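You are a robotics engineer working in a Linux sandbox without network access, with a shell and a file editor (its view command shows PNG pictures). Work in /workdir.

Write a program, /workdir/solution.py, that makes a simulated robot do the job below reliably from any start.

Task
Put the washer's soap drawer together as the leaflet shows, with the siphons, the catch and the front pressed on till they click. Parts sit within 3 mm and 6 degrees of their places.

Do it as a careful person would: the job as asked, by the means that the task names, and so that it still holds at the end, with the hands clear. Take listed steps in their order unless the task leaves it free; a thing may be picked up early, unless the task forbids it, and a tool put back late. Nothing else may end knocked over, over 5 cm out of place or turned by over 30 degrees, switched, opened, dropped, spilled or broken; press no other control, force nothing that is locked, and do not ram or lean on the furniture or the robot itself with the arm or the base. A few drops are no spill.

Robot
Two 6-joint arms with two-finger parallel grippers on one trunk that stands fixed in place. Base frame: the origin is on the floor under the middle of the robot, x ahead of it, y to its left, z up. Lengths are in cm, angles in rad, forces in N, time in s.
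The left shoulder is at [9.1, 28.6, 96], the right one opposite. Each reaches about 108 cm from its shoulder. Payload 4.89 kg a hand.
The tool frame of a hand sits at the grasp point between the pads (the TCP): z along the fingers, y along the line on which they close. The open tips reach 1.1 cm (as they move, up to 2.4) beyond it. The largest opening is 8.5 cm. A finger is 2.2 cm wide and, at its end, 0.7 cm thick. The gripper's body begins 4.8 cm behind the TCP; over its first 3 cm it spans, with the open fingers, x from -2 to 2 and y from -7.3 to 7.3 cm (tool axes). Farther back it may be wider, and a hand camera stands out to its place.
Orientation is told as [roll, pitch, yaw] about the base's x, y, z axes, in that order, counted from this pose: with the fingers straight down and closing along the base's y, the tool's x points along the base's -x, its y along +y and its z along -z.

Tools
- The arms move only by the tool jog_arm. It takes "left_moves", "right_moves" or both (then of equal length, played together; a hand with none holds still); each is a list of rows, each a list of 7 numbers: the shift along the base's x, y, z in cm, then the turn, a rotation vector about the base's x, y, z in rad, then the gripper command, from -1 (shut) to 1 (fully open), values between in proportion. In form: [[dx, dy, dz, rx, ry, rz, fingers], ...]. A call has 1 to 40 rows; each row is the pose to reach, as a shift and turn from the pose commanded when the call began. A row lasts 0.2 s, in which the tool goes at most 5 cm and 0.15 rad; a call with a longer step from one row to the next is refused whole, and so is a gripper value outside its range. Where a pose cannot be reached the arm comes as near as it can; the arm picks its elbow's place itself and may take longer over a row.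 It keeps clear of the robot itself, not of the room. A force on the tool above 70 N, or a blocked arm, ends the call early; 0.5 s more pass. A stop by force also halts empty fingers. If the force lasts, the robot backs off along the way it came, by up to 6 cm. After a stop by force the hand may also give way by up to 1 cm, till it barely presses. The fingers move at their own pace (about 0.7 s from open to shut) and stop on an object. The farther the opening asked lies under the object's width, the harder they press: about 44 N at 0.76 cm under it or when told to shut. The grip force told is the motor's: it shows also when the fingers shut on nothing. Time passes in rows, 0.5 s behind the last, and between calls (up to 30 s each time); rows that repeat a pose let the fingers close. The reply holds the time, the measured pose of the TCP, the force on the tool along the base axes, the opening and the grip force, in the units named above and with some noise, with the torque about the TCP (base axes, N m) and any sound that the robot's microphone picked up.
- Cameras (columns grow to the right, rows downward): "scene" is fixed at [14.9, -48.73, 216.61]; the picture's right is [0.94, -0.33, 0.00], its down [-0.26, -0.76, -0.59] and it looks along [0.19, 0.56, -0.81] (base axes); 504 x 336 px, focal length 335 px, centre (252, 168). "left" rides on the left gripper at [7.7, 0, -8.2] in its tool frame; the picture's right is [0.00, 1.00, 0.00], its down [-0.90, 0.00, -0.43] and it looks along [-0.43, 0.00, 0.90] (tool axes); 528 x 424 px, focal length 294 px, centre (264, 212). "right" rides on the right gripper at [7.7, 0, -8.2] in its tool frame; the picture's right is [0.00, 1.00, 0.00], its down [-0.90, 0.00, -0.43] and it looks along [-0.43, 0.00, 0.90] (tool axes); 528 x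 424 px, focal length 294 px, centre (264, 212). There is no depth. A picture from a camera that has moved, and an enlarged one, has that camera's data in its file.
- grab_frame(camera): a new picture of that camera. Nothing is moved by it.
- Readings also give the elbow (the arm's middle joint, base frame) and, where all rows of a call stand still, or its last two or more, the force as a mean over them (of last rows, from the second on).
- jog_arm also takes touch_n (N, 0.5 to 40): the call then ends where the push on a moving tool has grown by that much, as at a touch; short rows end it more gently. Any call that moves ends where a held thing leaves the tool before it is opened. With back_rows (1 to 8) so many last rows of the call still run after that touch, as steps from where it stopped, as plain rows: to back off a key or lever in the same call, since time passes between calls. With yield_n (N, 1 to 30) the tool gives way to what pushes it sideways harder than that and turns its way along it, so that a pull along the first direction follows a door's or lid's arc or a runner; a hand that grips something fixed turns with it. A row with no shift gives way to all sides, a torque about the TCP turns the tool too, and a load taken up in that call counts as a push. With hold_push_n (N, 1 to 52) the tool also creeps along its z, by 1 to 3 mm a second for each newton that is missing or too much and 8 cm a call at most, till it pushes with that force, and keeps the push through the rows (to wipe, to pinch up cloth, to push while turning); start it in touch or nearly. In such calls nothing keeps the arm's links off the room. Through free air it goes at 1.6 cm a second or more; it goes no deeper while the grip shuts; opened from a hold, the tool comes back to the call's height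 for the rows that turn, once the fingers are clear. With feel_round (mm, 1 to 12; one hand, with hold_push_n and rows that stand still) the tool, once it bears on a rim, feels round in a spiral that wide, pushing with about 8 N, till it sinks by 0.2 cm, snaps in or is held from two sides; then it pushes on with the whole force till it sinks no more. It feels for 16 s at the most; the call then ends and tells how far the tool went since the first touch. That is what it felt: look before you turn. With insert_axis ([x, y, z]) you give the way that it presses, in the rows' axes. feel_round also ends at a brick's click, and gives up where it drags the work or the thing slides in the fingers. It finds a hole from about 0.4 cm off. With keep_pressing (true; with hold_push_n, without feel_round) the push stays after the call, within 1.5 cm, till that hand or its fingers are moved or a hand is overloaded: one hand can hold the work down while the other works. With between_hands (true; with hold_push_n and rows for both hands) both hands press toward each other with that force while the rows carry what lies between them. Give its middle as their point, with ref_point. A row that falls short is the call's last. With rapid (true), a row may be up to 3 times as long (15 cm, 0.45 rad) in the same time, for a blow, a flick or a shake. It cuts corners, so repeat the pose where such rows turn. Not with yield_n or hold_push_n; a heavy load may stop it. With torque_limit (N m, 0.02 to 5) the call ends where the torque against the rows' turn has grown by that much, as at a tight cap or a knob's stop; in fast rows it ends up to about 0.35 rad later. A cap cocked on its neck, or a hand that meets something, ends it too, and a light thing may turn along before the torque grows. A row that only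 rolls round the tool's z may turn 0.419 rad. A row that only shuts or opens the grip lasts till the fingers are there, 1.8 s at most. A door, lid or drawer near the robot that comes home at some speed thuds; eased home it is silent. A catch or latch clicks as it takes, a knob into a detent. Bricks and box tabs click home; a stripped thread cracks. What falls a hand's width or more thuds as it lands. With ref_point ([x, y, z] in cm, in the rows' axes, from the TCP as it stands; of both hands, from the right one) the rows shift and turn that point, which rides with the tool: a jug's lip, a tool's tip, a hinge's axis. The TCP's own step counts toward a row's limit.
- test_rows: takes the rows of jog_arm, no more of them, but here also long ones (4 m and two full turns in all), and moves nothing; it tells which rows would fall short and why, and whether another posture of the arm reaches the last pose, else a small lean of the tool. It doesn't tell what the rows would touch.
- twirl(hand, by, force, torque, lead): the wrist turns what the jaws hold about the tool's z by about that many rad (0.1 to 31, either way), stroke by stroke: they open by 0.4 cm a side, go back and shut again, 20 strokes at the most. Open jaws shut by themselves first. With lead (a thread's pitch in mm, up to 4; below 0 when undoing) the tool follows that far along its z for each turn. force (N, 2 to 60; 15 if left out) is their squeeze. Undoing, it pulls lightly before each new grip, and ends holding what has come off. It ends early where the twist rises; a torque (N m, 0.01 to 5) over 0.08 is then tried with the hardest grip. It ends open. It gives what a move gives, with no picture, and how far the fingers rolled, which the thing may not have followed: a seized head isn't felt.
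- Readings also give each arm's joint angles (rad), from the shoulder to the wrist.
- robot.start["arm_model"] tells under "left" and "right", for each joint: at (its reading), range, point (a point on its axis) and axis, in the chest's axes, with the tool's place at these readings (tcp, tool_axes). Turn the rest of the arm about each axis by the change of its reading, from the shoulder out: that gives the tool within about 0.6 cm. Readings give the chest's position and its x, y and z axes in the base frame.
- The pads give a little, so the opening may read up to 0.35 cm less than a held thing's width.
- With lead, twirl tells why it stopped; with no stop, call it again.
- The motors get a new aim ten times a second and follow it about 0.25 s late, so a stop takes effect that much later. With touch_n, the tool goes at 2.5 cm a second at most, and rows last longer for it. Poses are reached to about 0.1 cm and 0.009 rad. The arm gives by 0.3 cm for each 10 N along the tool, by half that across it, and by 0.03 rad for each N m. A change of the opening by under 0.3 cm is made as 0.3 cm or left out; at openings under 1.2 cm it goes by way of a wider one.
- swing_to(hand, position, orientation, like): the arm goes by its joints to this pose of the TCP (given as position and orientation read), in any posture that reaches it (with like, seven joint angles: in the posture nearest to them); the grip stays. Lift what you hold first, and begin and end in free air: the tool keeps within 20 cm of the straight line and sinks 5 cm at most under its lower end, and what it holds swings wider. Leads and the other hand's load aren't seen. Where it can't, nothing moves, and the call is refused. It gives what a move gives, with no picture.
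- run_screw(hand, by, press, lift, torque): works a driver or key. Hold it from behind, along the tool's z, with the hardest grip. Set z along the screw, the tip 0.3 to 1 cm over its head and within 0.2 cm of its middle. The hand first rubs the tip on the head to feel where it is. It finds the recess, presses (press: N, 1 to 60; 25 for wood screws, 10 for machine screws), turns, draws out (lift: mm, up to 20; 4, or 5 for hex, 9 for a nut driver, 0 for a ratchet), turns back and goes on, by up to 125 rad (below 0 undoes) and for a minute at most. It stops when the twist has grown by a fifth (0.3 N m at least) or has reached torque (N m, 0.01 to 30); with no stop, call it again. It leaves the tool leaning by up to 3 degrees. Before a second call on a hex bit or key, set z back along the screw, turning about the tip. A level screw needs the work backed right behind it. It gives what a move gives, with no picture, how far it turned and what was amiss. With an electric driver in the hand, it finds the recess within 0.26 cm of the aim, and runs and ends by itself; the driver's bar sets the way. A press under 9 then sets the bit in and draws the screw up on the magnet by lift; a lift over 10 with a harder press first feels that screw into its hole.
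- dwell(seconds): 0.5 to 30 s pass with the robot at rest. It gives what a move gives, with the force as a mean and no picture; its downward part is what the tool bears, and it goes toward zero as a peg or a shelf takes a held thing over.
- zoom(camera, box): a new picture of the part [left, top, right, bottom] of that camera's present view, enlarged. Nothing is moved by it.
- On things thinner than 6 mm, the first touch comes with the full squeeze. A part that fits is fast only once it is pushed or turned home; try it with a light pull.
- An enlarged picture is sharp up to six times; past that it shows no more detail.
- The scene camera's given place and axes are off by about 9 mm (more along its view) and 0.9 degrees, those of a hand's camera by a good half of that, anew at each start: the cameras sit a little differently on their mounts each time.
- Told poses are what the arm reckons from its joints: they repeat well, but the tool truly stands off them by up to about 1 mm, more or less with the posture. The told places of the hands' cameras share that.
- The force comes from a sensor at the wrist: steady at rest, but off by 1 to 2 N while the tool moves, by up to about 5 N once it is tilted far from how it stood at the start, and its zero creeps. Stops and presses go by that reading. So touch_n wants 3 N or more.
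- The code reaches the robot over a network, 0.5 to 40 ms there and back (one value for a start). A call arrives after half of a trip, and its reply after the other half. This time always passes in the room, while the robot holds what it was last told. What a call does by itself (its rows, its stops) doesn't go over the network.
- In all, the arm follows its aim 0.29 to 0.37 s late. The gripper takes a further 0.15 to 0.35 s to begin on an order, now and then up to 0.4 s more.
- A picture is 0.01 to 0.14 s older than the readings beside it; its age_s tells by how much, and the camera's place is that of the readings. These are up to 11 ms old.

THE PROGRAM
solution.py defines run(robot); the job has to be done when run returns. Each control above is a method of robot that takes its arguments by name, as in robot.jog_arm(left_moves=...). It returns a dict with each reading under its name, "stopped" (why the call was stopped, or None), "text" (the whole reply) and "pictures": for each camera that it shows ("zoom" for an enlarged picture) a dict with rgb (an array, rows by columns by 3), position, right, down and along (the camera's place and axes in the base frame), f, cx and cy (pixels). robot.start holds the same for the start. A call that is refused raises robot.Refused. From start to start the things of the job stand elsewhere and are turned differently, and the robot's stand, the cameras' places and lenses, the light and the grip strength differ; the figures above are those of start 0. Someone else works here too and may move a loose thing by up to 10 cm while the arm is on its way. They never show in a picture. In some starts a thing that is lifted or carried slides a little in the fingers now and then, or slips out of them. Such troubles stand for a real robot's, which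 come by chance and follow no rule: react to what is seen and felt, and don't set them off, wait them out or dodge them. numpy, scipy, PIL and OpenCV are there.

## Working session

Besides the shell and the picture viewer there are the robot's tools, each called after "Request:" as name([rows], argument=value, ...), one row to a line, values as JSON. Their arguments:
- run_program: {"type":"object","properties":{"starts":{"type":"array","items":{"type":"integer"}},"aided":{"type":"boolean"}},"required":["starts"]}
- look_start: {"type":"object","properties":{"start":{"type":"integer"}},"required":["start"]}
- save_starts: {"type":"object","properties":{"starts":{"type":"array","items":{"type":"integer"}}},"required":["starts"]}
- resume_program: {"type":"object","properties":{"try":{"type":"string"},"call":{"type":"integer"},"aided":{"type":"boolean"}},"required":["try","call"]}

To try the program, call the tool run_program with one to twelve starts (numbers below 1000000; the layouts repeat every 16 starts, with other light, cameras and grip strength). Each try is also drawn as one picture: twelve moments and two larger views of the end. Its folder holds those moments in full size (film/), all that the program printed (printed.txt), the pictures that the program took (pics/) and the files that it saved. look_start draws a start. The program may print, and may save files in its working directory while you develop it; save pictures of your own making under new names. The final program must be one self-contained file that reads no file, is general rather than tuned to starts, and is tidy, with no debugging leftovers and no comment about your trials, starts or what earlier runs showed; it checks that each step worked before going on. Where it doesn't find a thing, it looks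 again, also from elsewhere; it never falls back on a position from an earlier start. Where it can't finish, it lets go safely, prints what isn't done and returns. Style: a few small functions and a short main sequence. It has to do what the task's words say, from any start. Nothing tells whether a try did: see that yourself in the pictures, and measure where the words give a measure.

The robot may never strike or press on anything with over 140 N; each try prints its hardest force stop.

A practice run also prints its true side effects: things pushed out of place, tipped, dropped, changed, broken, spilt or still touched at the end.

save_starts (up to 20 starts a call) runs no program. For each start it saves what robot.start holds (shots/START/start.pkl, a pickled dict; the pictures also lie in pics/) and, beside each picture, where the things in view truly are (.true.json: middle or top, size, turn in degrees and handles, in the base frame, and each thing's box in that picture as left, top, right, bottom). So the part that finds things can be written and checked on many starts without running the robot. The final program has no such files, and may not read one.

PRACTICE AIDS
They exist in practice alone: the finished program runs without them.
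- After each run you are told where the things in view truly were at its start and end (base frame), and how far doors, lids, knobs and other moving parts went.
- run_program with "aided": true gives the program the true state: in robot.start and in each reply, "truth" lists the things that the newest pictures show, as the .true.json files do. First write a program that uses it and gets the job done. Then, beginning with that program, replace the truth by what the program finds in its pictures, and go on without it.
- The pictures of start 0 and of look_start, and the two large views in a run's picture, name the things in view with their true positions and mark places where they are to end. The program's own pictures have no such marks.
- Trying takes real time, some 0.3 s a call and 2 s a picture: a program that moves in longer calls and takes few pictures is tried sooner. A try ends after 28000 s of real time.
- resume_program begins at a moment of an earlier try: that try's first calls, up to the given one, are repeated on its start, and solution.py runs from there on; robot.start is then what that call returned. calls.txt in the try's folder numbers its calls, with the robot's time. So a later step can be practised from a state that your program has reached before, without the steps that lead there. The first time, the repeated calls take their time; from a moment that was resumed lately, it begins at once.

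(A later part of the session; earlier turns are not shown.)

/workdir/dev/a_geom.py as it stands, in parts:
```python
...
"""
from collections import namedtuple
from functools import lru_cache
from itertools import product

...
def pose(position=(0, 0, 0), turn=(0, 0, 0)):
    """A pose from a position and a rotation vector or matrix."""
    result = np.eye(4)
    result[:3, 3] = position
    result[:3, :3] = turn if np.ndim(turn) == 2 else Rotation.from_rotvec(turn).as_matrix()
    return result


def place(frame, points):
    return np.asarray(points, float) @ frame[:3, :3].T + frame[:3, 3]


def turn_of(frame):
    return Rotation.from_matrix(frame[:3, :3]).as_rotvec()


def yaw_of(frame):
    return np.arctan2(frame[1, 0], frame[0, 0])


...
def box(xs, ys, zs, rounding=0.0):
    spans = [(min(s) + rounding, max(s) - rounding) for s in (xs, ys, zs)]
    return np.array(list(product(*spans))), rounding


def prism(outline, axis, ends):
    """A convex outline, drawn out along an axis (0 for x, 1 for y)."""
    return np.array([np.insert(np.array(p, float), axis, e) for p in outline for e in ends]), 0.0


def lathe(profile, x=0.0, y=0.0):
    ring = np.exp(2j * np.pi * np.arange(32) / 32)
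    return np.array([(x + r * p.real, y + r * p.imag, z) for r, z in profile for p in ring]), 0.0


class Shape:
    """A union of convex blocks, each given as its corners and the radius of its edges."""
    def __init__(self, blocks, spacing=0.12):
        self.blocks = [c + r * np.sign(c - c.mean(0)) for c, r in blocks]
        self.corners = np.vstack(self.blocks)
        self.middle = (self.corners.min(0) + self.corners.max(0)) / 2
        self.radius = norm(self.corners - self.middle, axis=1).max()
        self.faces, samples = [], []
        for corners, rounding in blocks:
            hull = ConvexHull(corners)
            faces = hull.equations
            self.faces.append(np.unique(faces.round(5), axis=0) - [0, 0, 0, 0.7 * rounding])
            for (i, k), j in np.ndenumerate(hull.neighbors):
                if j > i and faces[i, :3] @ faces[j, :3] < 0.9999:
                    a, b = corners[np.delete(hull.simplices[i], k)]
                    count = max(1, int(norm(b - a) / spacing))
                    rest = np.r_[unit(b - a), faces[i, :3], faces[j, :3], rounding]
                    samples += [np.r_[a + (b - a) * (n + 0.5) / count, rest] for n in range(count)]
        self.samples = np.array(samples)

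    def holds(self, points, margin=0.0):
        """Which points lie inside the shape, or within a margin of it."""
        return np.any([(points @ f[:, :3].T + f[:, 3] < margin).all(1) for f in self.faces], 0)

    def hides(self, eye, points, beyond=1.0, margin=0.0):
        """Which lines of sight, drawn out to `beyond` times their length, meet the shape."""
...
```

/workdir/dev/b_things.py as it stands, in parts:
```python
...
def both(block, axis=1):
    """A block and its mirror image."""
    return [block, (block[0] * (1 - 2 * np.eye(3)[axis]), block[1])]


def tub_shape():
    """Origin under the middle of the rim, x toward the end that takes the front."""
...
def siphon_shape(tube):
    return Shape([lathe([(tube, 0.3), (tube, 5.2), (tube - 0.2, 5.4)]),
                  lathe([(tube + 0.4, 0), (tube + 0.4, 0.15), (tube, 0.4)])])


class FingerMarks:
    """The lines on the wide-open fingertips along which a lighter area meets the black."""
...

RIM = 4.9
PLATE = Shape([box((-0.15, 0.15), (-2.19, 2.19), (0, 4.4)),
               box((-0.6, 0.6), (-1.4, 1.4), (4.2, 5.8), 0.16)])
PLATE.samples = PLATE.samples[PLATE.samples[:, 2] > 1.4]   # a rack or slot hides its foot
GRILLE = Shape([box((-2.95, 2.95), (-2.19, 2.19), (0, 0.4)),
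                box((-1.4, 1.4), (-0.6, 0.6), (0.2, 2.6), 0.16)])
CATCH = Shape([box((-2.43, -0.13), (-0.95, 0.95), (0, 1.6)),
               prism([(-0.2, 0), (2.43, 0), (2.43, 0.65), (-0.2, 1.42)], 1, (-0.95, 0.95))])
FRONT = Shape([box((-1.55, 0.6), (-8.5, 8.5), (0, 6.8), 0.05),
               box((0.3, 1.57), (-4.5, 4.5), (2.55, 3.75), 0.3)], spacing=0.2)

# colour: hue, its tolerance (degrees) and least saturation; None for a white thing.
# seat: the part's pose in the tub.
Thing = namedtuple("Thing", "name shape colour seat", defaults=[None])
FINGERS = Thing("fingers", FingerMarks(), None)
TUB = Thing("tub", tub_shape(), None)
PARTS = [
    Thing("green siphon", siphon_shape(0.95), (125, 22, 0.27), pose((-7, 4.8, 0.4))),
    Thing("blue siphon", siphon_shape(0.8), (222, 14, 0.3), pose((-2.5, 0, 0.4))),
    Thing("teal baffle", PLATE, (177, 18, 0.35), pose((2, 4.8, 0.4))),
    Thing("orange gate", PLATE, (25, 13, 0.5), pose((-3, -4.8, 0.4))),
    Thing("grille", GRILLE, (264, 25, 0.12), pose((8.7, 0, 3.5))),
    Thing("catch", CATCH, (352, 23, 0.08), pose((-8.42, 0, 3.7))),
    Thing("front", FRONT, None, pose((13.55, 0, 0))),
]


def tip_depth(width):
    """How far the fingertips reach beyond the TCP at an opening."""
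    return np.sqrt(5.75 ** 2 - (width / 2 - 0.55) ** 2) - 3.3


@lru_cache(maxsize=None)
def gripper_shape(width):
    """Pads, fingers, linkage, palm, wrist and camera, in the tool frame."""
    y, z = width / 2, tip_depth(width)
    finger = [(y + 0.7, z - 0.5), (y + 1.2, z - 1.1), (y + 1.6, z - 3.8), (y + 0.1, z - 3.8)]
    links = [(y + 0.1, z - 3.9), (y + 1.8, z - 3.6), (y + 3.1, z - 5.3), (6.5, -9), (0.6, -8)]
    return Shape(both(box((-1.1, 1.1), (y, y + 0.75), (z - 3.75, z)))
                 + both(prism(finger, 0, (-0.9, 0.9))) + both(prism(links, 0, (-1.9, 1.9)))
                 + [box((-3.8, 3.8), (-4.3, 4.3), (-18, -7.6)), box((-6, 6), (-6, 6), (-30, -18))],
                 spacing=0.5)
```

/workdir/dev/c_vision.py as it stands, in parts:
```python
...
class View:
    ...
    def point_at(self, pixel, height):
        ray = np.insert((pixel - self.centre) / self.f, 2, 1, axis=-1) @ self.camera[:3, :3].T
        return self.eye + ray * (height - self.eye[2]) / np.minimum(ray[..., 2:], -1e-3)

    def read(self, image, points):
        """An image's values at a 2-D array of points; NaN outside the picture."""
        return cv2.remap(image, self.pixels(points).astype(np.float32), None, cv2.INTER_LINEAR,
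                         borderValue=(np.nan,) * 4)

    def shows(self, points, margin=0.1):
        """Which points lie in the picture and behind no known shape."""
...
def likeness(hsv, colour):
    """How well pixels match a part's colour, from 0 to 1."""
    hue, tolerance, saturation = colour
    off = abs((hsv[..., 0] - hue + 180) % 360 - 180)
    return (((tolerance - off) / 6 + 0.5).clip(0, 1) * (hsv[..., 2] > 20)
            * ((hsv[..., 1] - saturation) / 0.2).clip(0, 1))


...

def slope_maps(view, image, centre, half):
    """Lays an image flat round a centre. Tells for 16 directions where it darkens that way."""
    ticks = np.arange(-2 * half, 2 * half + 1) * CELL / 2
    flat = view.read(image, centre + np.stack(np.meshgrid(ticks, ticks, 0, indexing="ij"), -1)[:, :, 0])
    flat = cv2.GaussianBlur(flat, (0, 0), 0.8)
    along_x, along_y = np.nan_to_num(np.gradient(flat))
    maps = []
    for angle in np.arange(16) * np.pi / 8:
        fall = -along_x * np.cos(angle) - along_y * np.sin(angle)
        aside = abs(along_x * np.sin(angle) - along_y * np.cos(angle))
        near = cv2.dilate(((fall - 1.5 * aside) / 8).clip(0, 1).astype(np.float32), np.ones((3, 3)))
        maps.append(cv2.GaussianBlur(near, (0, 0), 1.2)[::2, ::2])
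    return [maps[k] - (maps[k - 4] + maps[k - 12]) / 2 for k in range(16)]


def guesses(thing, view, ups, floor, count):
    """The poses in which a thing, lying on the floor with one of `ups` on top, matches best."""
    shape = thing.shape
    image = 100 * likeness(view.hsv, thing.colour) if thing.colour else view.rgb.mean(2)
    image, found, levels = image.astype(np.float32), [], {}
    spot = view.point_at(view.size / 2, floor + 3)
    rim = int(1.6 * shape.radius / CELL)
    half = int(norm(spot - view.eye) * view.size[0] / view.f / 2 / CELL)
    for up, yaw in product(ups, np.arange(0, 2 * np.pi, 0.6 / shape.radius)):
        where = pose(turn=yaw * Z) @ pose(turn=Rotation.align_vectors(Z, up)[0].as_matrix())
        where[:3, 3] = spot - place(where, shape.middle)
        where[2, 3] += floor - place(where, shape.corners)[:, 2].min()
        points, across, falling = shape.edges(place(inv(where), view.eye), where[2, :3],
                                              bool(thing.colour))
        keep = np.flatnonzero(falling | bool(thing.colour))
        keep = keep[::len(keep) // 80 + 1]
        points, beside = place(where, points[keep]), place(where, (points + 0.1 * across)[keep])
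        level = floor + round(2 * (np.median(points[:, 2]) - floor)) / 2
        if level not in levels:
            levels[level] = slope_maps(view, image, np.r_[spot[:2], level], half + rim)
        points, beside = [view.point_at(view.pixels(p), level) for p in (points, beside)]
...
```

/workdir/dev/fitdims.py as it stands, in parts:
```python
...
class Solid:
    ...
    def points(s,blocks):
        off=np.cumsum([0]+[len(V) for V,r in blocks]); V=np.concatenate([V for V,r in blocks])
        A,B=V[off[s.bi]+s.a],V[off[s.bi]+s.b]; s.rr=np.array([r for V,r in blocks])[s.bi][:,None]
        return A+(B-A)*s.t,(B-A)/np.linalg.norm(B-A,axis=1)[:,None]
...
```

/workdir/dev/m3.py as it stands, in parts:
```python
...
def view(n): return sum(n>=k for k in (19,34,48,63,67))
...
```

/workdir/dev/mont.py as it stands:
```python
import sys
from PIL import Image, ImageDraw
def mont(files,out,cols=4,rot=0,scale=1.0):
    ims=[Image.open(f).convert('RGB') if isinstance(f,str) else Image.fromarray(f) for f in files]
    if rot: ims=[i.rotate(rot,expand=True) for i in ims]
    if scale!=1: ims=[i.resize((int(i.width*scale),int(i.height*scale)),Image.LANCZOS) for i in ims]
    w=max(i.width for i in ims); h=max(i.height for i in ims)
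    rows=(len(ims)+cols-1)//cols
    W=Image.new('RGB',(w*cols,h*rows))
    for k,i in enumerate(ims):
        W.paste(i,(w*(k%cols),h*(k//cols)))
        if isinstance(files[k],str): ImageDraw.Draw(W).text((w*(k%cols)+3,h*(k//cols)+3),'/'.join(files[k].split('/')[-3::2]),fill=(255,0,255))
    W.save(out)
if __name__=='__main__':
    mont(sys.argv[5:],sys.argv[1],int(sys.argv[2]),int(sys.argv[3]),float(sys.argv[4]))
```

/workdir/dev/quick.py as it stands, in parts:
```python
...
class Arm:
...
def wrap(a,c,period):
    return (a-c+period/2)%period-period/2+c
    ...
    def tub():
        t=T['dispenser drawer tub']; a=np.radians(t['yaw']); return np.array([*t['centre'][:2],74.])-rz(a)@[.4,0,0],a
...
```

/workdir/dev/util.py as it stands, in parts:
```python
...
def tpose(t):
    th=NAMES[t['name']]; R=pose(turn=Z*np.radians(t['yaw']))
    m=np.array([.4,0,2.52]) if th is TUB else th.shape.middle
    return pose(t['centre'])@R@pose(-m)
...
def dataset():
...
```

View /tmp/m.png

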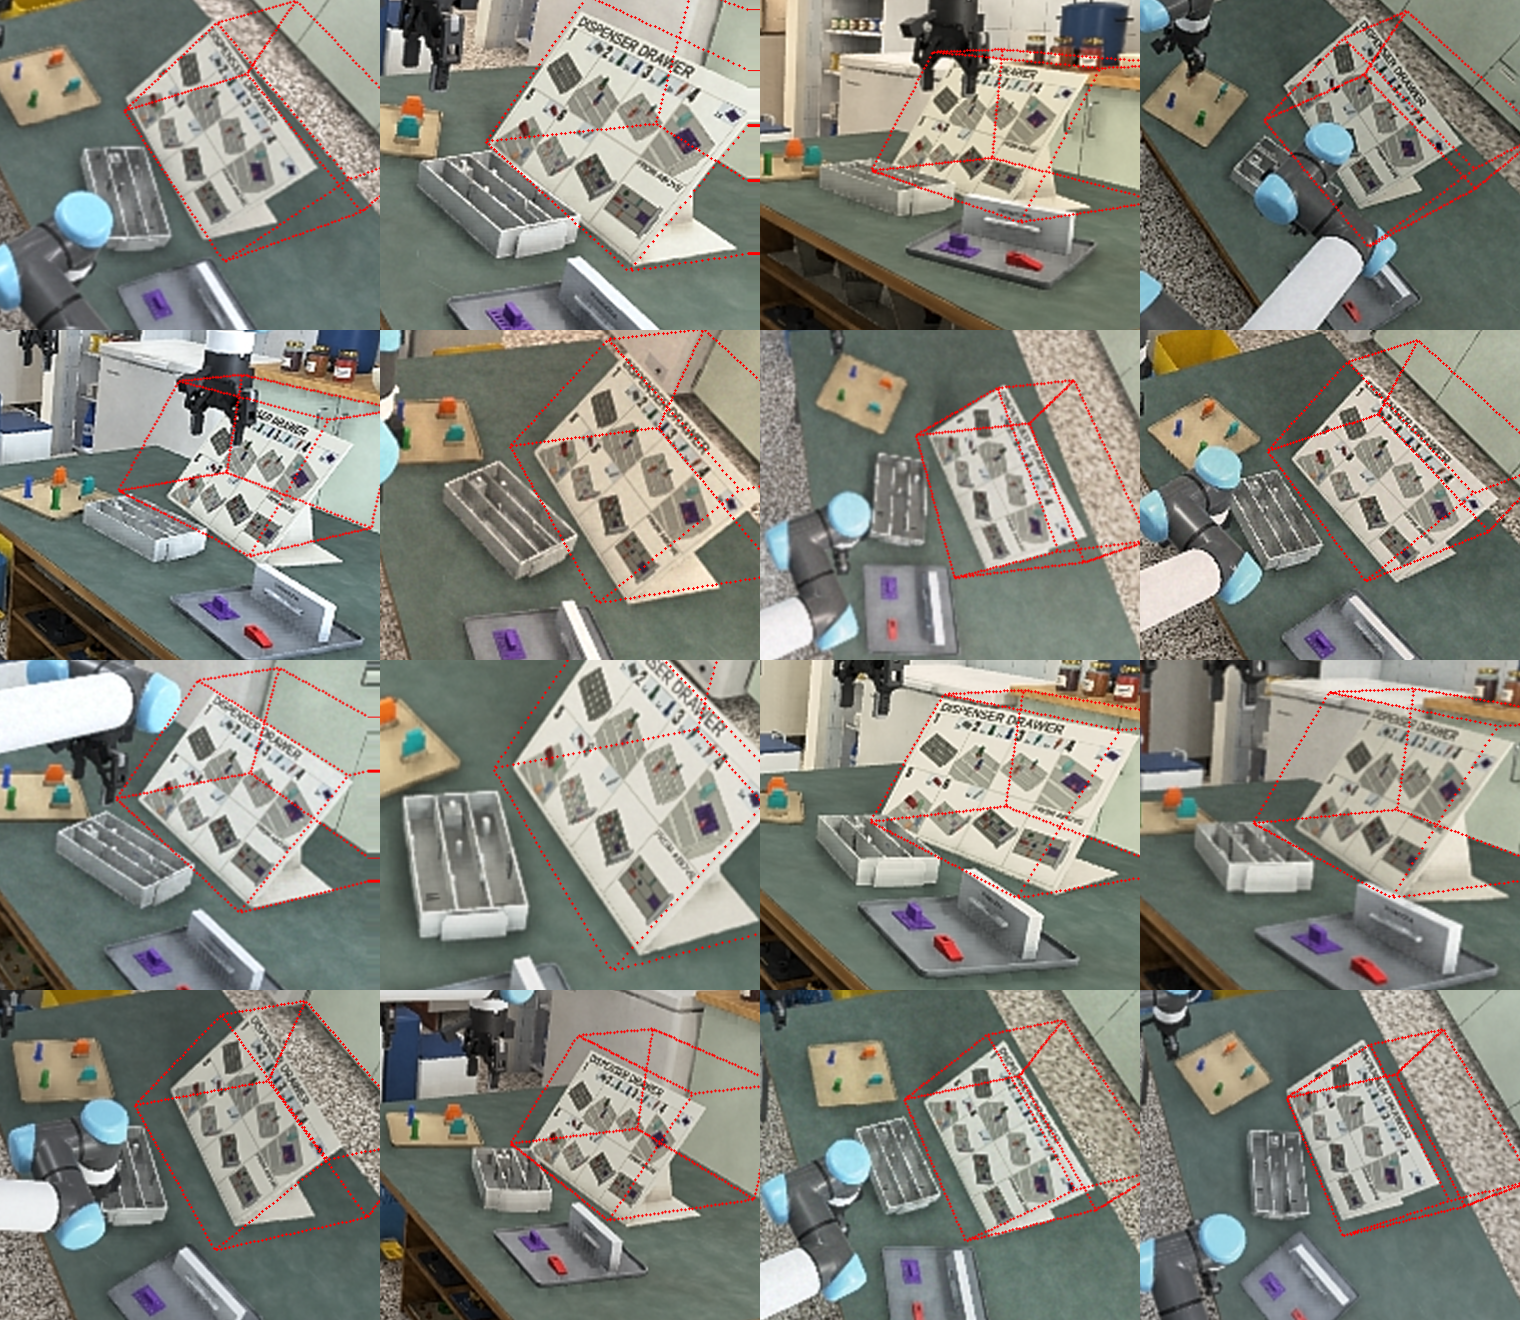

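```bash
cd /workdir; cat > solution.py <<'E'
import numpy as np
def run(robot):
    f=open('log.txt','w')
    def show(r): print({k:v for k,v in r.items() if k not in('pictures',) and not k.startswith(('left_','right_','chest'))},file=f)
    p=np.array(robot.start['left_position'])
    for rows in ([[*(np.array([80,20,85])-p),0,0,0,1]], [[*(np.array([80,20,85])-p),0,0,0,1],[*(np.array([102,20,85])-p),0,0,0,1],[*(np.array([80,20,85])-p),0,0,0,1]],
                 [[0,0,0,0,0,1.5,1],[0,0,0,0,0,3,1],[0,0,0,0,0,4,1]], [[0,0,0,0,0,-1.5,1],[0,0,0,0,0,-3,1],[0,0,0,0,0,-4,1]],
                 [[*(np.array([55,20,80])-p),0,1.0,0,1]], [[*(np.array([55,20,80])-p),0,-1.0,0,1]],[[*(np.array([53,-15,104])-p),0,0,0,1]]):
        try: show(robot.test_rows(left_moves=[[float(x) for x in r] for r in rows]))
        except robot.Refused as e: print('REF',e,file=f)
    show(robot.jog_arm(left_moves=[[4.*k,0,0,0,0,0,1] for k in range(1,11)]))
    show(robot.jog_arm(left_moves=[[-4.*k,0,0,0,0,0,1] for k in range(1,8)]))
    print(robot.Refused.__mro__,file=f)
E
```

```text
(no output)
```

Request:
run_program(starts=[0], aided=true)

```text
start 0: the program ran to its end; ended at 5 s after 9 calls; force stops 0; side effects: none; picture: runs/012_start0/film.png
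truly, at the start (base frame, cm): dispenser drawer tub middle [91.1, 6.5, 76.5], turned -107.0 degrees; orange gate middle [95.2, 49.8, 77.3], turned -91.0 degrees; teal baffle middle [95.1, 39.8, 77.3], turned -91.0 degrees; softener grille middle [85.3, -18.3, 75.7], turned -91.0 degrees; blue siphon middle [83.7, 49.9, 77.1], turned -91.0 degrees; green siphon middle [83.6, 39.9, 77.1], turned -91.0 degrees; release catch middle [85.1, -28.6, 75.2], turned -91.0 degrees; drawer front middle [95.1, -23.5, 77.8], turned 179.0 degrees; siphon tray middle [89.2, 44.9, 74.9], turned -91.0 degrees
truly, at the end (base frame, cm): dispenser drawer tub middle [91.1, 6.5, 76.5], turned -107.0 degrees; orange gate middle [95.2, 49.8, 77.3], turned -91.0 degrees; teal baffle middle [95.1, 39.8, 77.3], turned -91.0 degrees; softener grille middle [85.3, -18.3, 75.7], turned -91.0 degrees; blue siphon middle [83.7, 49.9, 77.1], turned -91.0 degrees; green siphon middle [83.6, 39.9, 77.1], turned -91.0 degrees; release catch middle [85.1, -28.6, 75.2], turned -91.0 degrees; drawer front middle [95.1, -23.5, 77.8], turned 179.0 degrees; siphon tray middle [89.2, 44.9, 74.9], turned -91.0 degrees
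```

```bash
cd /workdir; cat runs/012_*/log.txt | cut -c1-900
```

```text
{'stopped': None, 'text': 'every row is in reach', 'every row is in reach': '', 'truth': [{'name': 'dispenser drawer tub', 'centre': [91.1, 6.5, 76.5], 'size': [24.8, 14.7, 5.1], 'yaw': -107.0, 'tilt': 0, 'foot_top_z': [74.0, 79.1]}, {'name': 'orange gate', 'centre': [95.2, 49.8, 77.3], 'size': [1.2, 4.4, 5.8], 'yaw': -91.0, 'tilt': 0, 'foot_top_z': [74.4, 80.2]}, {'name': 'teal baffle', 'centre': [95.1, 39.8, 77.3], 'size': [1.2, 4.4, 5.8], 'yaw': -91.0, 'tilt': 0, 'foot_top_z': [74.4, 80.2]}, {'name': 'softener grille', 'centre': [85.3, -18.3, 75.7], 'size': [5.9, 4.4, 2.6], 'yaw': -91.0, 'tilt': 0, 'foot_top_z': [74.4, 77.0]}, {'name': 'blue siphon', 'centre': [83.7, 49.9, 77.1], 'size': [2.4, 2.4, 5.4], 'yaw': -91.0, 'tilt': 0, 'foot_top_z': [74.4, 79.8]}, {'name': 'green siphon', 'centre': [83.6, 39.9, 77.1], 'size': [2.7, 2.7, 5.4], 'yaw': -91.0, 'tilt': 0, 'foot_top_z': [74.4, 79.
{'stopped': None, 'text': 'left hand would fall short: row 2, 3 (row 2: joint 3 at its end (1 is at the shoulder); short by 7.0 cm and 0.0 rad; another posture of the arm reaches the last pose)', 'left hand would fall short': 'row 2, 3 (row 2: joint 3 at its end (1 is at the shoulder); short by 7.0 cm and 0.0 rad; another posture of the arm reaches the last pose)', 'truth': [{'name': 'dispenser drawer tub', 'centre': [91.1, 6.5, 76.5], 'size': [24.8, 14.7, 5.1], 'yaw': -107.0, 'tilt': 0, 'foot_top_z': [74.0, 79.1]}, {'name': 'orange gate', 'centre': [95.2, 49.8, 77.3], 'size': [1.2, 4.4, 5.8], 'yaw': -91.0, 'tilt': 0, 'foot_top_z': [74.4, 80.2]}, {'name': 'teal baffle', 'centre': [95.1, 39.8, 77.3], 'size': [1.2, 4.4, 5.8], 'yaw': -91.0, 'tilt': 0, 'foot_top_z': [74.4, 80.2]}, {'name': 'softener grille', 'centre':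 [85.3, -18.3, 75.7], 'size': [5.9, 4.4, 2.6], 'yaw': -91.0, 'tilt': 0, 'fo
{'stopped': None, 'text': 'left hand would fall short: row 3 (row 3: joint 6 at its end (1 is at the shoulder); short by 0.1 cm and 0.716 rad; another posture of the arm reaches the last pose)', 'left hand would fall short': 'row 3 (row 3: joint 6 at its end (1 is at the shoulder); short by 0.1 cm and 0.716 rad; another posture of the arm reaches the last pose)', 'truth': [{'name': 'dispenser drawer tub', 'centre': [91.1, 6.5, 76.5], 'size': [24.8, 14.7, 5.1], 'yaw': -107.0, 'tilt': 0, 'foot_top_z': [74.0, 79.1]}, {'name': 'orange gate', 'centre': [95.2, 49.8, 77.3], 'size': [1.2, 4.4, 5.8], 'yaw': -91.0, 'tilt': 0, 'foot_top_z': [74.4, 80.2]}, {'name': 'teal baffle', 'centre': [95.1, 39.8, 77.3], 'size': [1.2, 4.4, 5.8], 'yaw': -91.0, 'tilt': 0, 'foot_top_z': [74.4, 80.2]}, {'name': 'softener grille', 'centre': [85.3, -18.3, 75.7], 'size': [5.9, 4.4, 2.6], 'yaw': -91.0, 'tilt': 0, 'foot
{'stopped': None, 'text': 'left hand would fall short: row 2, 3 (row 2: joint 6 at its end (1 is at the shoulder); short by 0.2 cm and 0.157 rad; another posture of the arm reaches the last pose)', 'left hand would fall short': 'row 2, 3 (row 2: joint 6 at its end (1 is at the shoulder); short by 0.2 cm and 0.157 rad; another posture of the arm reaches the last pose)', 'truth': [{'name': 'dispenser drawer tub', 'centre': [91.1, 6.5, 76.5], 'size': [24.8, 14.7, 5.1], 'yaw': -107.0, 'tilt': 0, 'foot_top_z': [74.0, 79.1]}, {'name': 'orange gate', 'centre': [95.2, 49.8, 77.3], 'size': [1.2, 4.4, 5.8], 'yaw': -91.0, 'tilt': 0, 'foot_top_z': [74.4, 80.2]}, {'name': 'teal baffle', 'centre': [95.1, 39.8, 77.3], 'size': [1.2, 4.4, 5.8], 'yaw': -91.0, 'tilt': 0, 'foot_top_z': [74.4, 80.2]}, {'name': 'softener grille', 'centre':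 [85.3, -18.3, 75.7], 'size': [5.9, 4.4, 2.6], 'yaw': -91.0, 'tilt': 0,
{'stopped': None, 'text': 'every row is in reach', 'every row is in reach': '', 'truth': [{'name': 'dispenser drawer tub', 'centre': [91.1, 6.5, 76.5], 'size': [24.8, 14.7, 5.1], 'yaw': -107.0, 'tilt': 0, 'foot_top_z': [74.0, 79.1]}, {'name': 'orange gate', 'centre': [95.2, 49.8, 77.3], 'size': [1.2, 4.4, 5.8], 'yaw': -91.0, 'tilt': 0, 'foot_top_z': [74.4, 80.2]}, {'name': 'teal baffle', 'centre': [95.1, 39.8, 77.3], 'size': [1.2, 4.4, 5.8], 'yaw': -91.0, 'tilt': 0, 'foot_top_z': [74.4, 80.2]}, {'name': 'softener grille', 'centre': [85.3, -18.3, 75.7], 'size': [5.9, 4.4, 2.6], 'yaw': -91.0, 'tilt': 0, 'foot_top_z': [74.4, 77.0]}, {'name': 'blue siphon', 'centre': [83.7, 49.9, 77.1], 'size': [2.4, 2.4, 5.4], 'yaw': -91.0, 'tilt': 0, 'foot_top_z': [74.4, 79.8]}, {'name': 'green siphon', 'centre': [83.6, 39.9, 77.1], 'size': [2.7, 2.7, 5.4], 'yaw': -91.0, 'tilt': 0, 'foot_top_z': [74.4, 79.
{'stopped': None, 'text': 'every row is in reach', 'every row is in reach': '', 'truth': [{'name': 'dispenser drawer tub', 'centre': [91.1, 6.5, 76.5], 'size': [24.8, 14.7, 5.1], 'yaw': -107.0, 'tilt': 0, 'foot_top_z': [74.0, 79.1]}, {'name': 'orange gate', 'centre': [95.2, 49.8, 77.3], 'size': [1.2, 4.4, 5.8], 'yaw': -91.0, 'tilt': 0, 'foot_top_z': [74.4, 80.2]}, {'name': 'teal baffle', 'centre': [95.1, 39.8, 77.3], 'size': [1.2, 4.4, 5.8], 'yaw': -91.0, 'tilt': 0, 'foot_top_z': [74.4, 80.2]}, {'name': 'softener grille', 'centre': [85.3, -18.3, 75.7], 'size': [5.9, 4.4, 2.6], 'yaw': -91.0, 'tilt': 0, 'foot_top_z': [74.4, 77.0]}, {'name': 'blue siphon', 'centre': [83.7, 49.9, 77.1], 'size': [2.4, 2.4, 5.4], 'yaw': -91.0, 'tilt': 0, 'foot_top_z': [74.4, 79.8]}, {'name': 'green siphon', 'centre': [83.6, 39.9, 77.1], 'size':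 [2.7, 2.7, 5.4], 'yaw': -91.0, 'tilt': 0, 'foot_top_z': [74.4, 79.
{'stopped': None, 'text': 'left hand would fall short: row 1 (row 1: the arm would meet the other arm; short by 5.7 cm and 0.0 rad; no clear posture reaches the last pose from here; it does with the tool turned by [-0.524, 0.0, 0.0] rad about the base axes)', 'left hand would fall short': 'row 1 (row 1: the arm would meet the other arm; short by 5.7 cm and 0.0 rad; no clear posture reaches the last pose from here; it does with the tool turned by [-0.524, 0.0, 0.0] rad about the base axes)', 'truth': [{'name': 'dispenser drawer tub', 'centre': [91.1, 6.5, 76.5], 'size': [24.8, 14.7, 5.1], 'yaw': -107.0, 'tilt': 0, 'foot_top_z': [74.0, 79.1]}, {'name': 'orange gate', 'centre': [95.2, 49.8, 77.3], 'size': [1.2, 4.4, 5.8], 'yaw': -91.0, 'tilt': 0, 'foot_top_z': [74.4, 80.2]}, {'name': 'teal baffle', 'centre': [95.1, 39.8, 77.3], 'size': [1.2, 4.4, 5.8], 'yaw': -91.0, 'tilt': 0, 'foot_top_z':
{'stopped': None, 'text': "time: 2.5\nleft_position: [92.15, 42.4, 104.12]\nleft_orientation: [-0.002, -0.005, 0.0]\nleft_ft_force: [-0.5, 0.1, 0.3]\nleft_torque: [-0.01, -0.08, 0.0]\nleft_grip_width: 8.52\nleft_grip_force: 0.0\nleft_joint angles: [-0.161, 1.133, 0.0, 0.065, 1.203, 1.569, -0.161]\nleft_elbow: [44.1, 47.53, 114.01]\nleft hand out of reach, approached as far as the arm can: row 7 (row 7: joint 3 at its end (1 is at the shoulder); short by 3.1 cm and 0.0 rad)\nright_position: [53.23, -17.51, 106.45]\nright_orientation: [0.0, 0.0, 0.0]\nright_ft_force: [0.3, -0.3, 0.0]\nright_torque: [0.04, 0.05, 0.0]\nright_grip_width: 8.52\nright_grip_force: 0.2\nright_joint angles: [0.223, 0.072, 0.0, 1.696, 1.77, 1.571, 0.223]\nright_elbow: [8.8, -40.6, 138.41]\nleft joints allow a turn about the tool's z of: [2.793, -3.142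]\nchest position: [-0.01, -0.0, 95.99]\nchest axes: [[1.0, -0.00
{'stopped': None, 'text': "time: 4.9\nleft_position: [64.1, 42.36, 104.13]\nleft_orientation: [-0.002, -0.007, 0.0]\nleft_ft_force: [-0.2, -0.1, 0.8]\nleft_torque: [0.01, -0.02, 0.02]\nleft_grip_width: 8.52\nleft_grip_force: 0.1\nleft_joint angles: [-0.241, 0.197, 0.0, 1.616, 1.82, 1.567, -0.239]\nleft_elbow: [14.19, 43.31, 137.7]\nright_position: [53.23, -17.47, 106.45]\nright_orientation: [0.0, 0.0, 0.0]\nright_ft_force: [0.3, 0.5, -0.4]\nright_torque: [-0.08, 0.04, 0.0]\nright_grip_width: 8.52\nright_grip_force: 0.0\nright_joint angles: [0.223, 0.073, 0.0, 1.696, 1.77, 1.571, 0.223]\nright_elbow: [8.91, -40.61, 138.41]\nleft joints allow a turn about the tool's z of: [2.793, -3.142]\nchest position: [-0.02, 0.01, 95.99]\nchest axes: [[1.0, 0.0001, 0.0], [-0.0001, 1.0, 0.0], [0.0, 0.0, 1.0]]", 'time': 4.9, "left joints allow a turn about the tool's z of": [2.793, -3.142], 'truth': [{'n
(<class '__main__.Refused'>, <class 'Exception'>, <class 'BaseException'>, <class 'object'>)
```

```bash
cd /workdir; python3 - <<'E'
import re
a=open('dev/a_geom.py').read()
a=a.replace('''def turn_of(frame):''','''def raised(frame, height):
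    return pose(height * Z) @ frame


def spun(frame, count):
    """A pose, turned about its own z in so many equal steps."""
    return frame @ np.array([pose(turn=2 * np.pi * k / count * Z) for k in range(count)])


def turn_of(frame):''')
a=a.replace('''def yaw_of(frame):
    return np.arctan2(frame[1, 0], frame[0, 0])
''','''def wrap(angle):
    return (angle + np.pi) % (2 * np.pi) - np.pi
''')
a=a.replace('''def prism(outline, axis, ends):
    """A convex outline, drawn out along an axis (0 for x, 1 for y)."""
    return np.array([np.insert(np.array(p, float), axis, e) for p in outline for e in ends]), 0.0
''','''def prism(outline, axis, ends, rounding=0.0):
    """A convex outline, drawn out along an axis (0 for x, 1 for y), and thickened by `rounding`."""
    corners = [np.insert(np.array(p, float), axis, e) for p in outline for e in ends]
    return np.array(corners), rounding
''')
a=a.replace('''        self.blocks = [c + r * np.sign(c - c.mean(0)) for c, r in blocks]
        self.corners = np.vstack(self.blocks)
''','''        self.corners = np.vstack([c + r * np.sign(c - c.mean(0)) for c, r in blocks])
''')
a=a.replace('''    def holds(self, points, margin=0.0):''','''    def resting(self, up, yaw, spot):
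        """The pose in which the shape lies on a spot, with its direction `up` on top."""
        where = pose(turn=yaw * Z) @ pose(turn=Rotation.align_vectors(Z, up)[0].as_matrix())
        where[:3, 3] = spot - place(where, self.middle)
        return raised(where, spot[2] - place(where, self.corners)[:, 2].min())

    def meets(self, other, frame, margin):
        """Whether another shape, at a pose in this one's frame, comes within a margin of it."""
        if norm(place(frame, other.middle) - self.middle) > self.radius + other.radius:
            return False
        return (self.holds(place(frame, other.samples[:, :3]), margin).any()
                or other.holds(place(inv(frame), self.samples[:, :3]), margin).any())

    def holds(self, points, margin=0.0):''')
a=a.replace("from collections import namedtuple\n","from collections import namedtuple\nfrom dataclasses import dataclass\n")
open('dev/a_geom.py','w').write(a)

b=open('dev/b_things.py').read()
i=b.index('RIM = 4.9'); j=b.index('def tip_depth')
b=b[:i]+'''RIM = 4.9
PLATE = Shape([box((-0.15, 0.15), (-2.19, 2.19), (0, 4.4)),
               box((-0.6, 0.6), (-1.4, 1.4), (4.2, 5.8), 0.16)])
GRILLE = Shape([box((-2.95, 2.95), (-2.19, 2.19), (0, 0.4)),
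                box((-1.4, 1.4), (-0.6, 0.6), (0.2, 2.6), 0.16)])
CATCH = Shape([box((-2.43, -0.13), (-0.95, 0.95), (0, 1.6)),
               prism([(-0.2, 0.08), (2.35, 0.08), (2.35, 0.62), (-0.2, 1.32)], 1, (-0.87, 0.87), 0.08)])
FRONT = Shape([box((-0.7, 0.6), (-8.5, 8.5), (0, 6.8), 0.05),
               box((-1.55, -0.6), (-8.5, 8.5), (4.95, 6.8), 0.05),
               *both(box((-1.55, -0.6), (3.55, 8.5), (0, 6.8), 0.05)),
               box((0, 1.57), (-4.5, 4.5), (2.65, 3.65))], spacing=0.2)
LEAFLET = Shape([prism([(13, 0), (60, 0), (60, 28), (28, 28)], 1, (-26, 26))], spacing=1.0)

# Where the pads may close on a thing: a point, the line through it along which they close,
# the width there, and how far the fingertips should reach past the point.
Pinch = namedtuple("Pinch", "point axis width bite")


@dataclass(eq=False)
class Thing:
    name: str
    shape: Shape
    colour: tuple = None     # hue, its tolerance (degrees), least saturation; None if white
    spins: int = 1           # in how many turns about its z it is the same
    pinches: tuple = ()
    rests: tuple = ()        # the ways up in which it can be set down, in groups, the best first
    seat: np.ndarray = None  # its pose in the tub
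    entry: float = 0.0       # how far above the seat it first meets the tub
    top: tuple = None        # where it is pressed
    clicks: bool = False


def siphon(name, tube, colour, x, y):
    shape = Shape([lathe([(tube, 0.3), (tube, 5.2), (tube - 0.2, 5.4)]),
                   lathe([(tube + 0.4, 0), (tube + 0.4, 0.15), (tube, 0.4)])])
    return Thing(name, shape, colour, 32, [Pinch((0, 0, 4), Y, 2 * tube, 1.2)],
                 [[Z], [(1, 0, -0.08)]], pose((x, y, 0.4)), 3.25, (0, 0, 5.4), True)


def plate(name, colour, x, y):
    return Thing(name, PLATE, colour, 2, [Pinch((0, 0, 5.3), Y, 2.8, 0.6)],
                 [[(1, 0, 0.1)]], pose((x, y, 0.4)), 4.5, (0, 0, 5.8))


FINGERS = Thing("fingers", FingerMarks())
TUB = Thing("tub", tub_shape(), pinches=[
    *(Pinch((x, y, 4.2), Y, 0.3, 0.9) for x, y in product((3, -8, 8), (-7.2, 7.2))),
    *(Pinch((-11.85, y, 4.2), X, 0.3, 0.9) for y in (-4.8, 4.8))])
PARTS = [
    siphon("green siphon", 0.95, (125, 22, 0.27), -7, 4.8),
    siphon("blue siphon", 0.8, (222, 14, 0.3), -2.5, 0),
    plate("teal baffle", (177, 18, 0.35), 2, 4.8),
    plate("orange gate", (25, 13, 0.5), -3, -4.8),
    Thing("grille", GRILLE, (264, 25, 0.12), 2,
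          [Pinch((0, 0, 1.8), Y, 1.2, 0.9), Pinch((0, 0, 1.8), X, 2.8, 0.6),
           Pinch((0, 0, 0.2), X, 5.9, 0.6), Pinch((0, 0, 0.2), Y, 4.38, 0.6)],
          [[Z], [(0, 0.4, 1), (0.4, 0, 1)], [(0, 0.81, -0.59), (0.82, 0, -0.58)], [-Z]],
          pose((8.7, 0, 3.5)), 1.4, (0, 0, 2.6)),
    Thing("catch", CATCH, (352, 23, 0.08), 1,
          [Pinch((-1.28, 0, 1.2), Y, 1.9, 0.6), Pinch((0, 0, 0.5), X, 4.86, 0.6)],
          [[Z], [Y, -Y], [-Z, (-0.26, 0, -0.97), X]],
          pose((-8.42, 0, 3.7)), 1.35, (-1.28, 0, 1.6), True),
    Thing("front", FRONT, None, 1,
          [Pinch((-0.48, -0.8, 6.1), X, 2.15, 0.9),
           *(Pinch((-0.48, y, z), X, 2.15, 0.6) for y, z in product((-7, 7), (1.4, 5.4))),
           *(Pinch((-0.48, y, 3.4), Z, 6.8, 0.6) for y in (-6.5, 6.5))],
          [[Z], [Y, -Y], [X, (-0.94, 0, 0.33), (-0.95, 0, -0.29), -Z]],
          pose((13.62, 0, 0)), RIM, (-0.48, 0, 6.8), True),
]


'''+b[j:]
b=re.sub(r'def siphon_shape.*?\n\n\n','',b,flags=re.S)
b=b[:b.index('@lru_cache')]+'''@lru_cache(maxsize=None)
def gripper_shape(width, whole=False):
    """Pads, fingers and linkage in the tool frame; the whole has palm, wrist and camera too."""
    y, z = width / 2, tip_depth(width)
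    finger = [(y + 0.7, z - 0.5), (y + 1.2, z - 1.1), (y + 1.6, z - 3.8), (y + 0.1, z - 3.8)]
    links = [(y + 0.1, z - 3.9), (y + 1.8, z - 3.6), (y + 3.1, z - 5.3), (6.5, -9), (0.6, -8)]
    blocks = (both(box((-1.1, 1.1), (y, y + 0.75), (z - 3.75, z)))
              + both(prism(finger, 0, (-0.9, 0.9))) + both(prism(links, 0, (-1.9, 1.9))))
    body = [box((-3.8, 3.8), (-4.3, 4.3), (-18, -7.6)), box((-6, 6), (-6, 6), (-30, -18)),
            box((5, 10.3), (-2.5, 2.5), (-11, -7))]
    return Shape(blocks + body * whole, spacing=0.5)
'''
open('dev/b_things.py','w').write(b)

c=open('dev/c_vision.py').read()
c=c.replace('''    flat = view.read(image, centre + np.stack(np.meshgrid(ticks, ticks, 0, indexing="ij"), -1)[:, :, 0])
    flat = cv2.GaussianBlur(flat, (0, 0), 0.8)
''','''    points = centre + grid(ticks)
    flat = view.read(image, points)
    flat[~view.shows(points.reshape(-1, 3)).reshape(flat.shape)] = np.nan
    flat = cv2.GaussianBlur(flat, (0, 0), 0.8)
''')
c=c.replace('''def slope_maps(''','''def grid(ticks):
    """A level square of points."""
    return np.stack(np.meshgrid(ticks, ticks, 0, indexing="ij"), -1)[:, :, 0]


def slope_maps(''')
c=c.replace('''        where = pose(turn=yaw * Z) @ pose(turn=Rotation.align_vectors(Z, up)[0].as_matrix())
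        where[:3, 3] = spot - place(where, shape.middle)
        where[2, 3] += floor - place(where, shape.corners)[:, 2].min()
''','''        where = shape.resting(up, yaw, np.r_[spot[:2], floor])
''')
c+='''

def blobs(thing, view, height):
    """The middles of the patches that have a part's colour and size, the largest first."""
    mask = (likeness(view.hsv, thing.colour) > 0.5).astype(np.uint8)
    _, _, stats, middles = cv2.connectedComponentsWithStats(mask)
    spots = view.point_at(middles[1:], height)
    areas = stats[1:, cv2.CC_STAT_AREA] * (norm(spots - view.eye, axis=1) / view.f) ** 2
    return [spots[k] for k in np.argsort(-areas) if 0.7 < areas[k] < 60]


class Room:
    """How far the points of the table are from anything that does not look like bare table."""
    HALF, STEP = 50, 0.5

    def __init__(self, view, tub, ignore_tub):
        ticks = np.arange(-self.HALF, self.HALF, self.STEP)
        self.points = tub[:3, 3] + grid(ticks)
        rgb = view.read(cv2.medianBlur(view.rgb, 5), self.points) + 1
        tint = np.dstack([rgb / rgb.sum(2, keepdims=True), 0.035 * np.log(rgb.sum(2))])
        flat = self.points.reshape(-1, 3)
        covered = TUB.shape.hides(place(inv(tub), view.eye), place(inv(tub), flat), margin=0.7)
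        covered = covered.reshape(rgb.shape[:2])
        round_tub = (cv2.dilate(covered.astype(np.uint8), np.ones((17, 17))) > 0) & ~covered
        bare = norm(tint - np.nanmedian(tint[round_tub], 0), axis=2) < 0.03
        bare = cv2.medianBlur(np.where(covered, ignore_tub, bare).astype(np.uint8), 5)
        self.clearance = cv2.distanceTransform(bare, cv2.DIST_L2, 5) * self.STEP

    def round(self, shape, where):
        """The least clearance under a shape."""
        cells = np.rint((place(where, shape.samples[:, :3]) - self.points[0, 0]) / self.STEP)
        return self.clearance[tuple(cells[:, :2].astype(int).clip(0, len(self.points) - 1).T)].min()
'''
open('dev/c_vision.py','w').write(c)
E
cat >> dev/util.py <<'E'
def yaw_of(frame): return np.arctan2(frame[1, 0], frame[0, 0])
E
cat > dev/u2.py <<'E'
from util import *
ims=[]
for name,T,V in dataset():
    v=V(3 if len(ims)%2 else 4); tub=tpose(T['dispenser drawer tub']); r=Room(v,tub,True)
    rgb=np.nan_to_num(v.read(v.rgb,r.points)).clip(0,255).astype('u1'); rgb[r.clearance==0]//=3; rgb[...,0][r.clearance==0]+=120
    ims.append(cv2.resize(rgb[::-1,::-1],None,fx=1.5,fy=1.5))
mont(ims,'/tmp/m.png',6)
E
python3 dev/u2.py
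```

```text
(no output)
```

View /tmp/m.png

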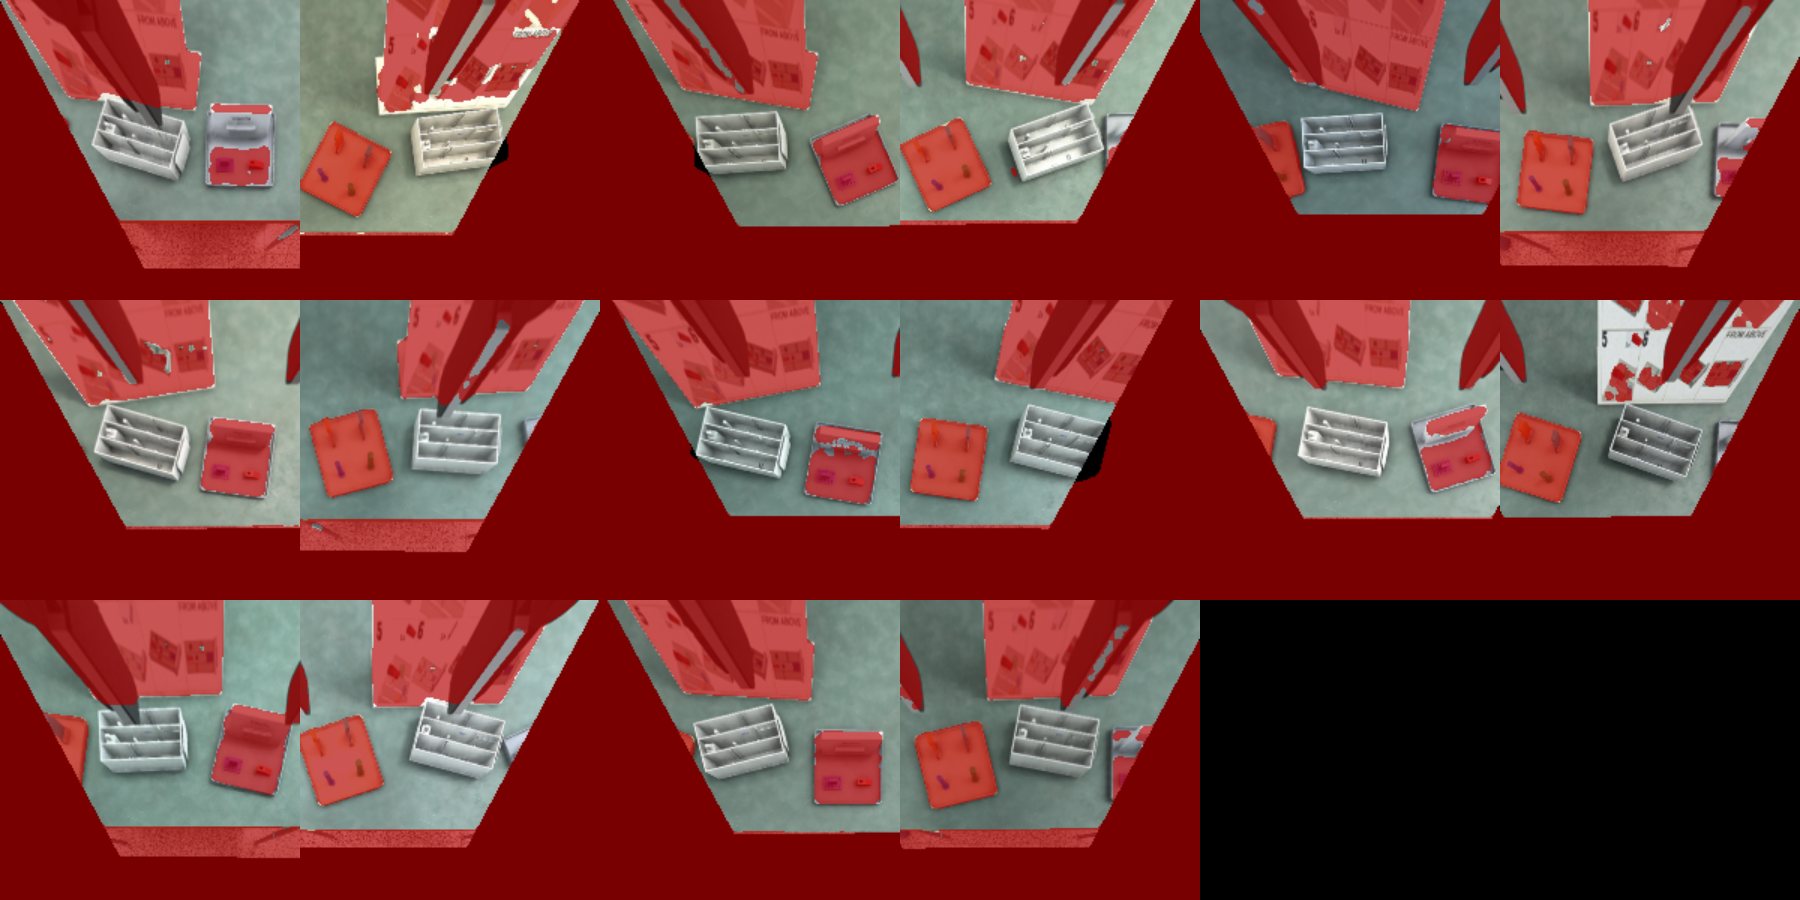

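```bash
cd /workdir; python3 - <<'E'
c=open('dev/c_vision.py').read()
c=c[:c.index('class Room')]+'''class Room:
    """How far the points of the table are from anything that does not look like bare table."""
    HALF, STEP = 50, 0.5

    def __init__(self, view, tub, ignore_tub):
        self.points = tub[:3, 3] + grid(np.arange(-self.HALF, self.HALF, self.STEP))
        red, green, blue = np.log(view.read(cv2.medianBlur(view.rgb, 5), self.points) + 1).T
        tint = np.array([green - (red + blue) / 2, (red - blue) / 4, green / 12]).T
        covered = TUB.shape.hides(place(inv(tub), view.eye),
                                  place(inv(tub), self.points.reshape(-1, 3)), margin=1.0)
        covered = covered.reshape(red.shape)
        beside_tub = (cv2.dilate(covered.astype(np.uint8), np.ones((17, 17))) > 0) & ~covered
        bare = norm(tint - np.nanmedian(tint[beside_tub], 0), axis=2) < 0.075
        bare = cv2.medianBlur(np.where(covered, ignore_tub, bare).astype(np.uint8), 5)
        self.clearance = cv2.distanceTransform(bare, cv2.DIST_L2, 5) * self.STEP

    def under(self, shape, where):
        """The least clearance under a shape."""
        cells = np.rint((place(where, shape.samples[:, :3]) - self.points[0, 0]) / self.STEP)
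        return self.clearance[tuple(cells[:, :2].astype(int).clip(0, len(self.points) - 1).T)].min()
'''
open('dev/c_vision.py','w').write(c)
E
python3 dev/u2.py
```

```text
(no output)
```

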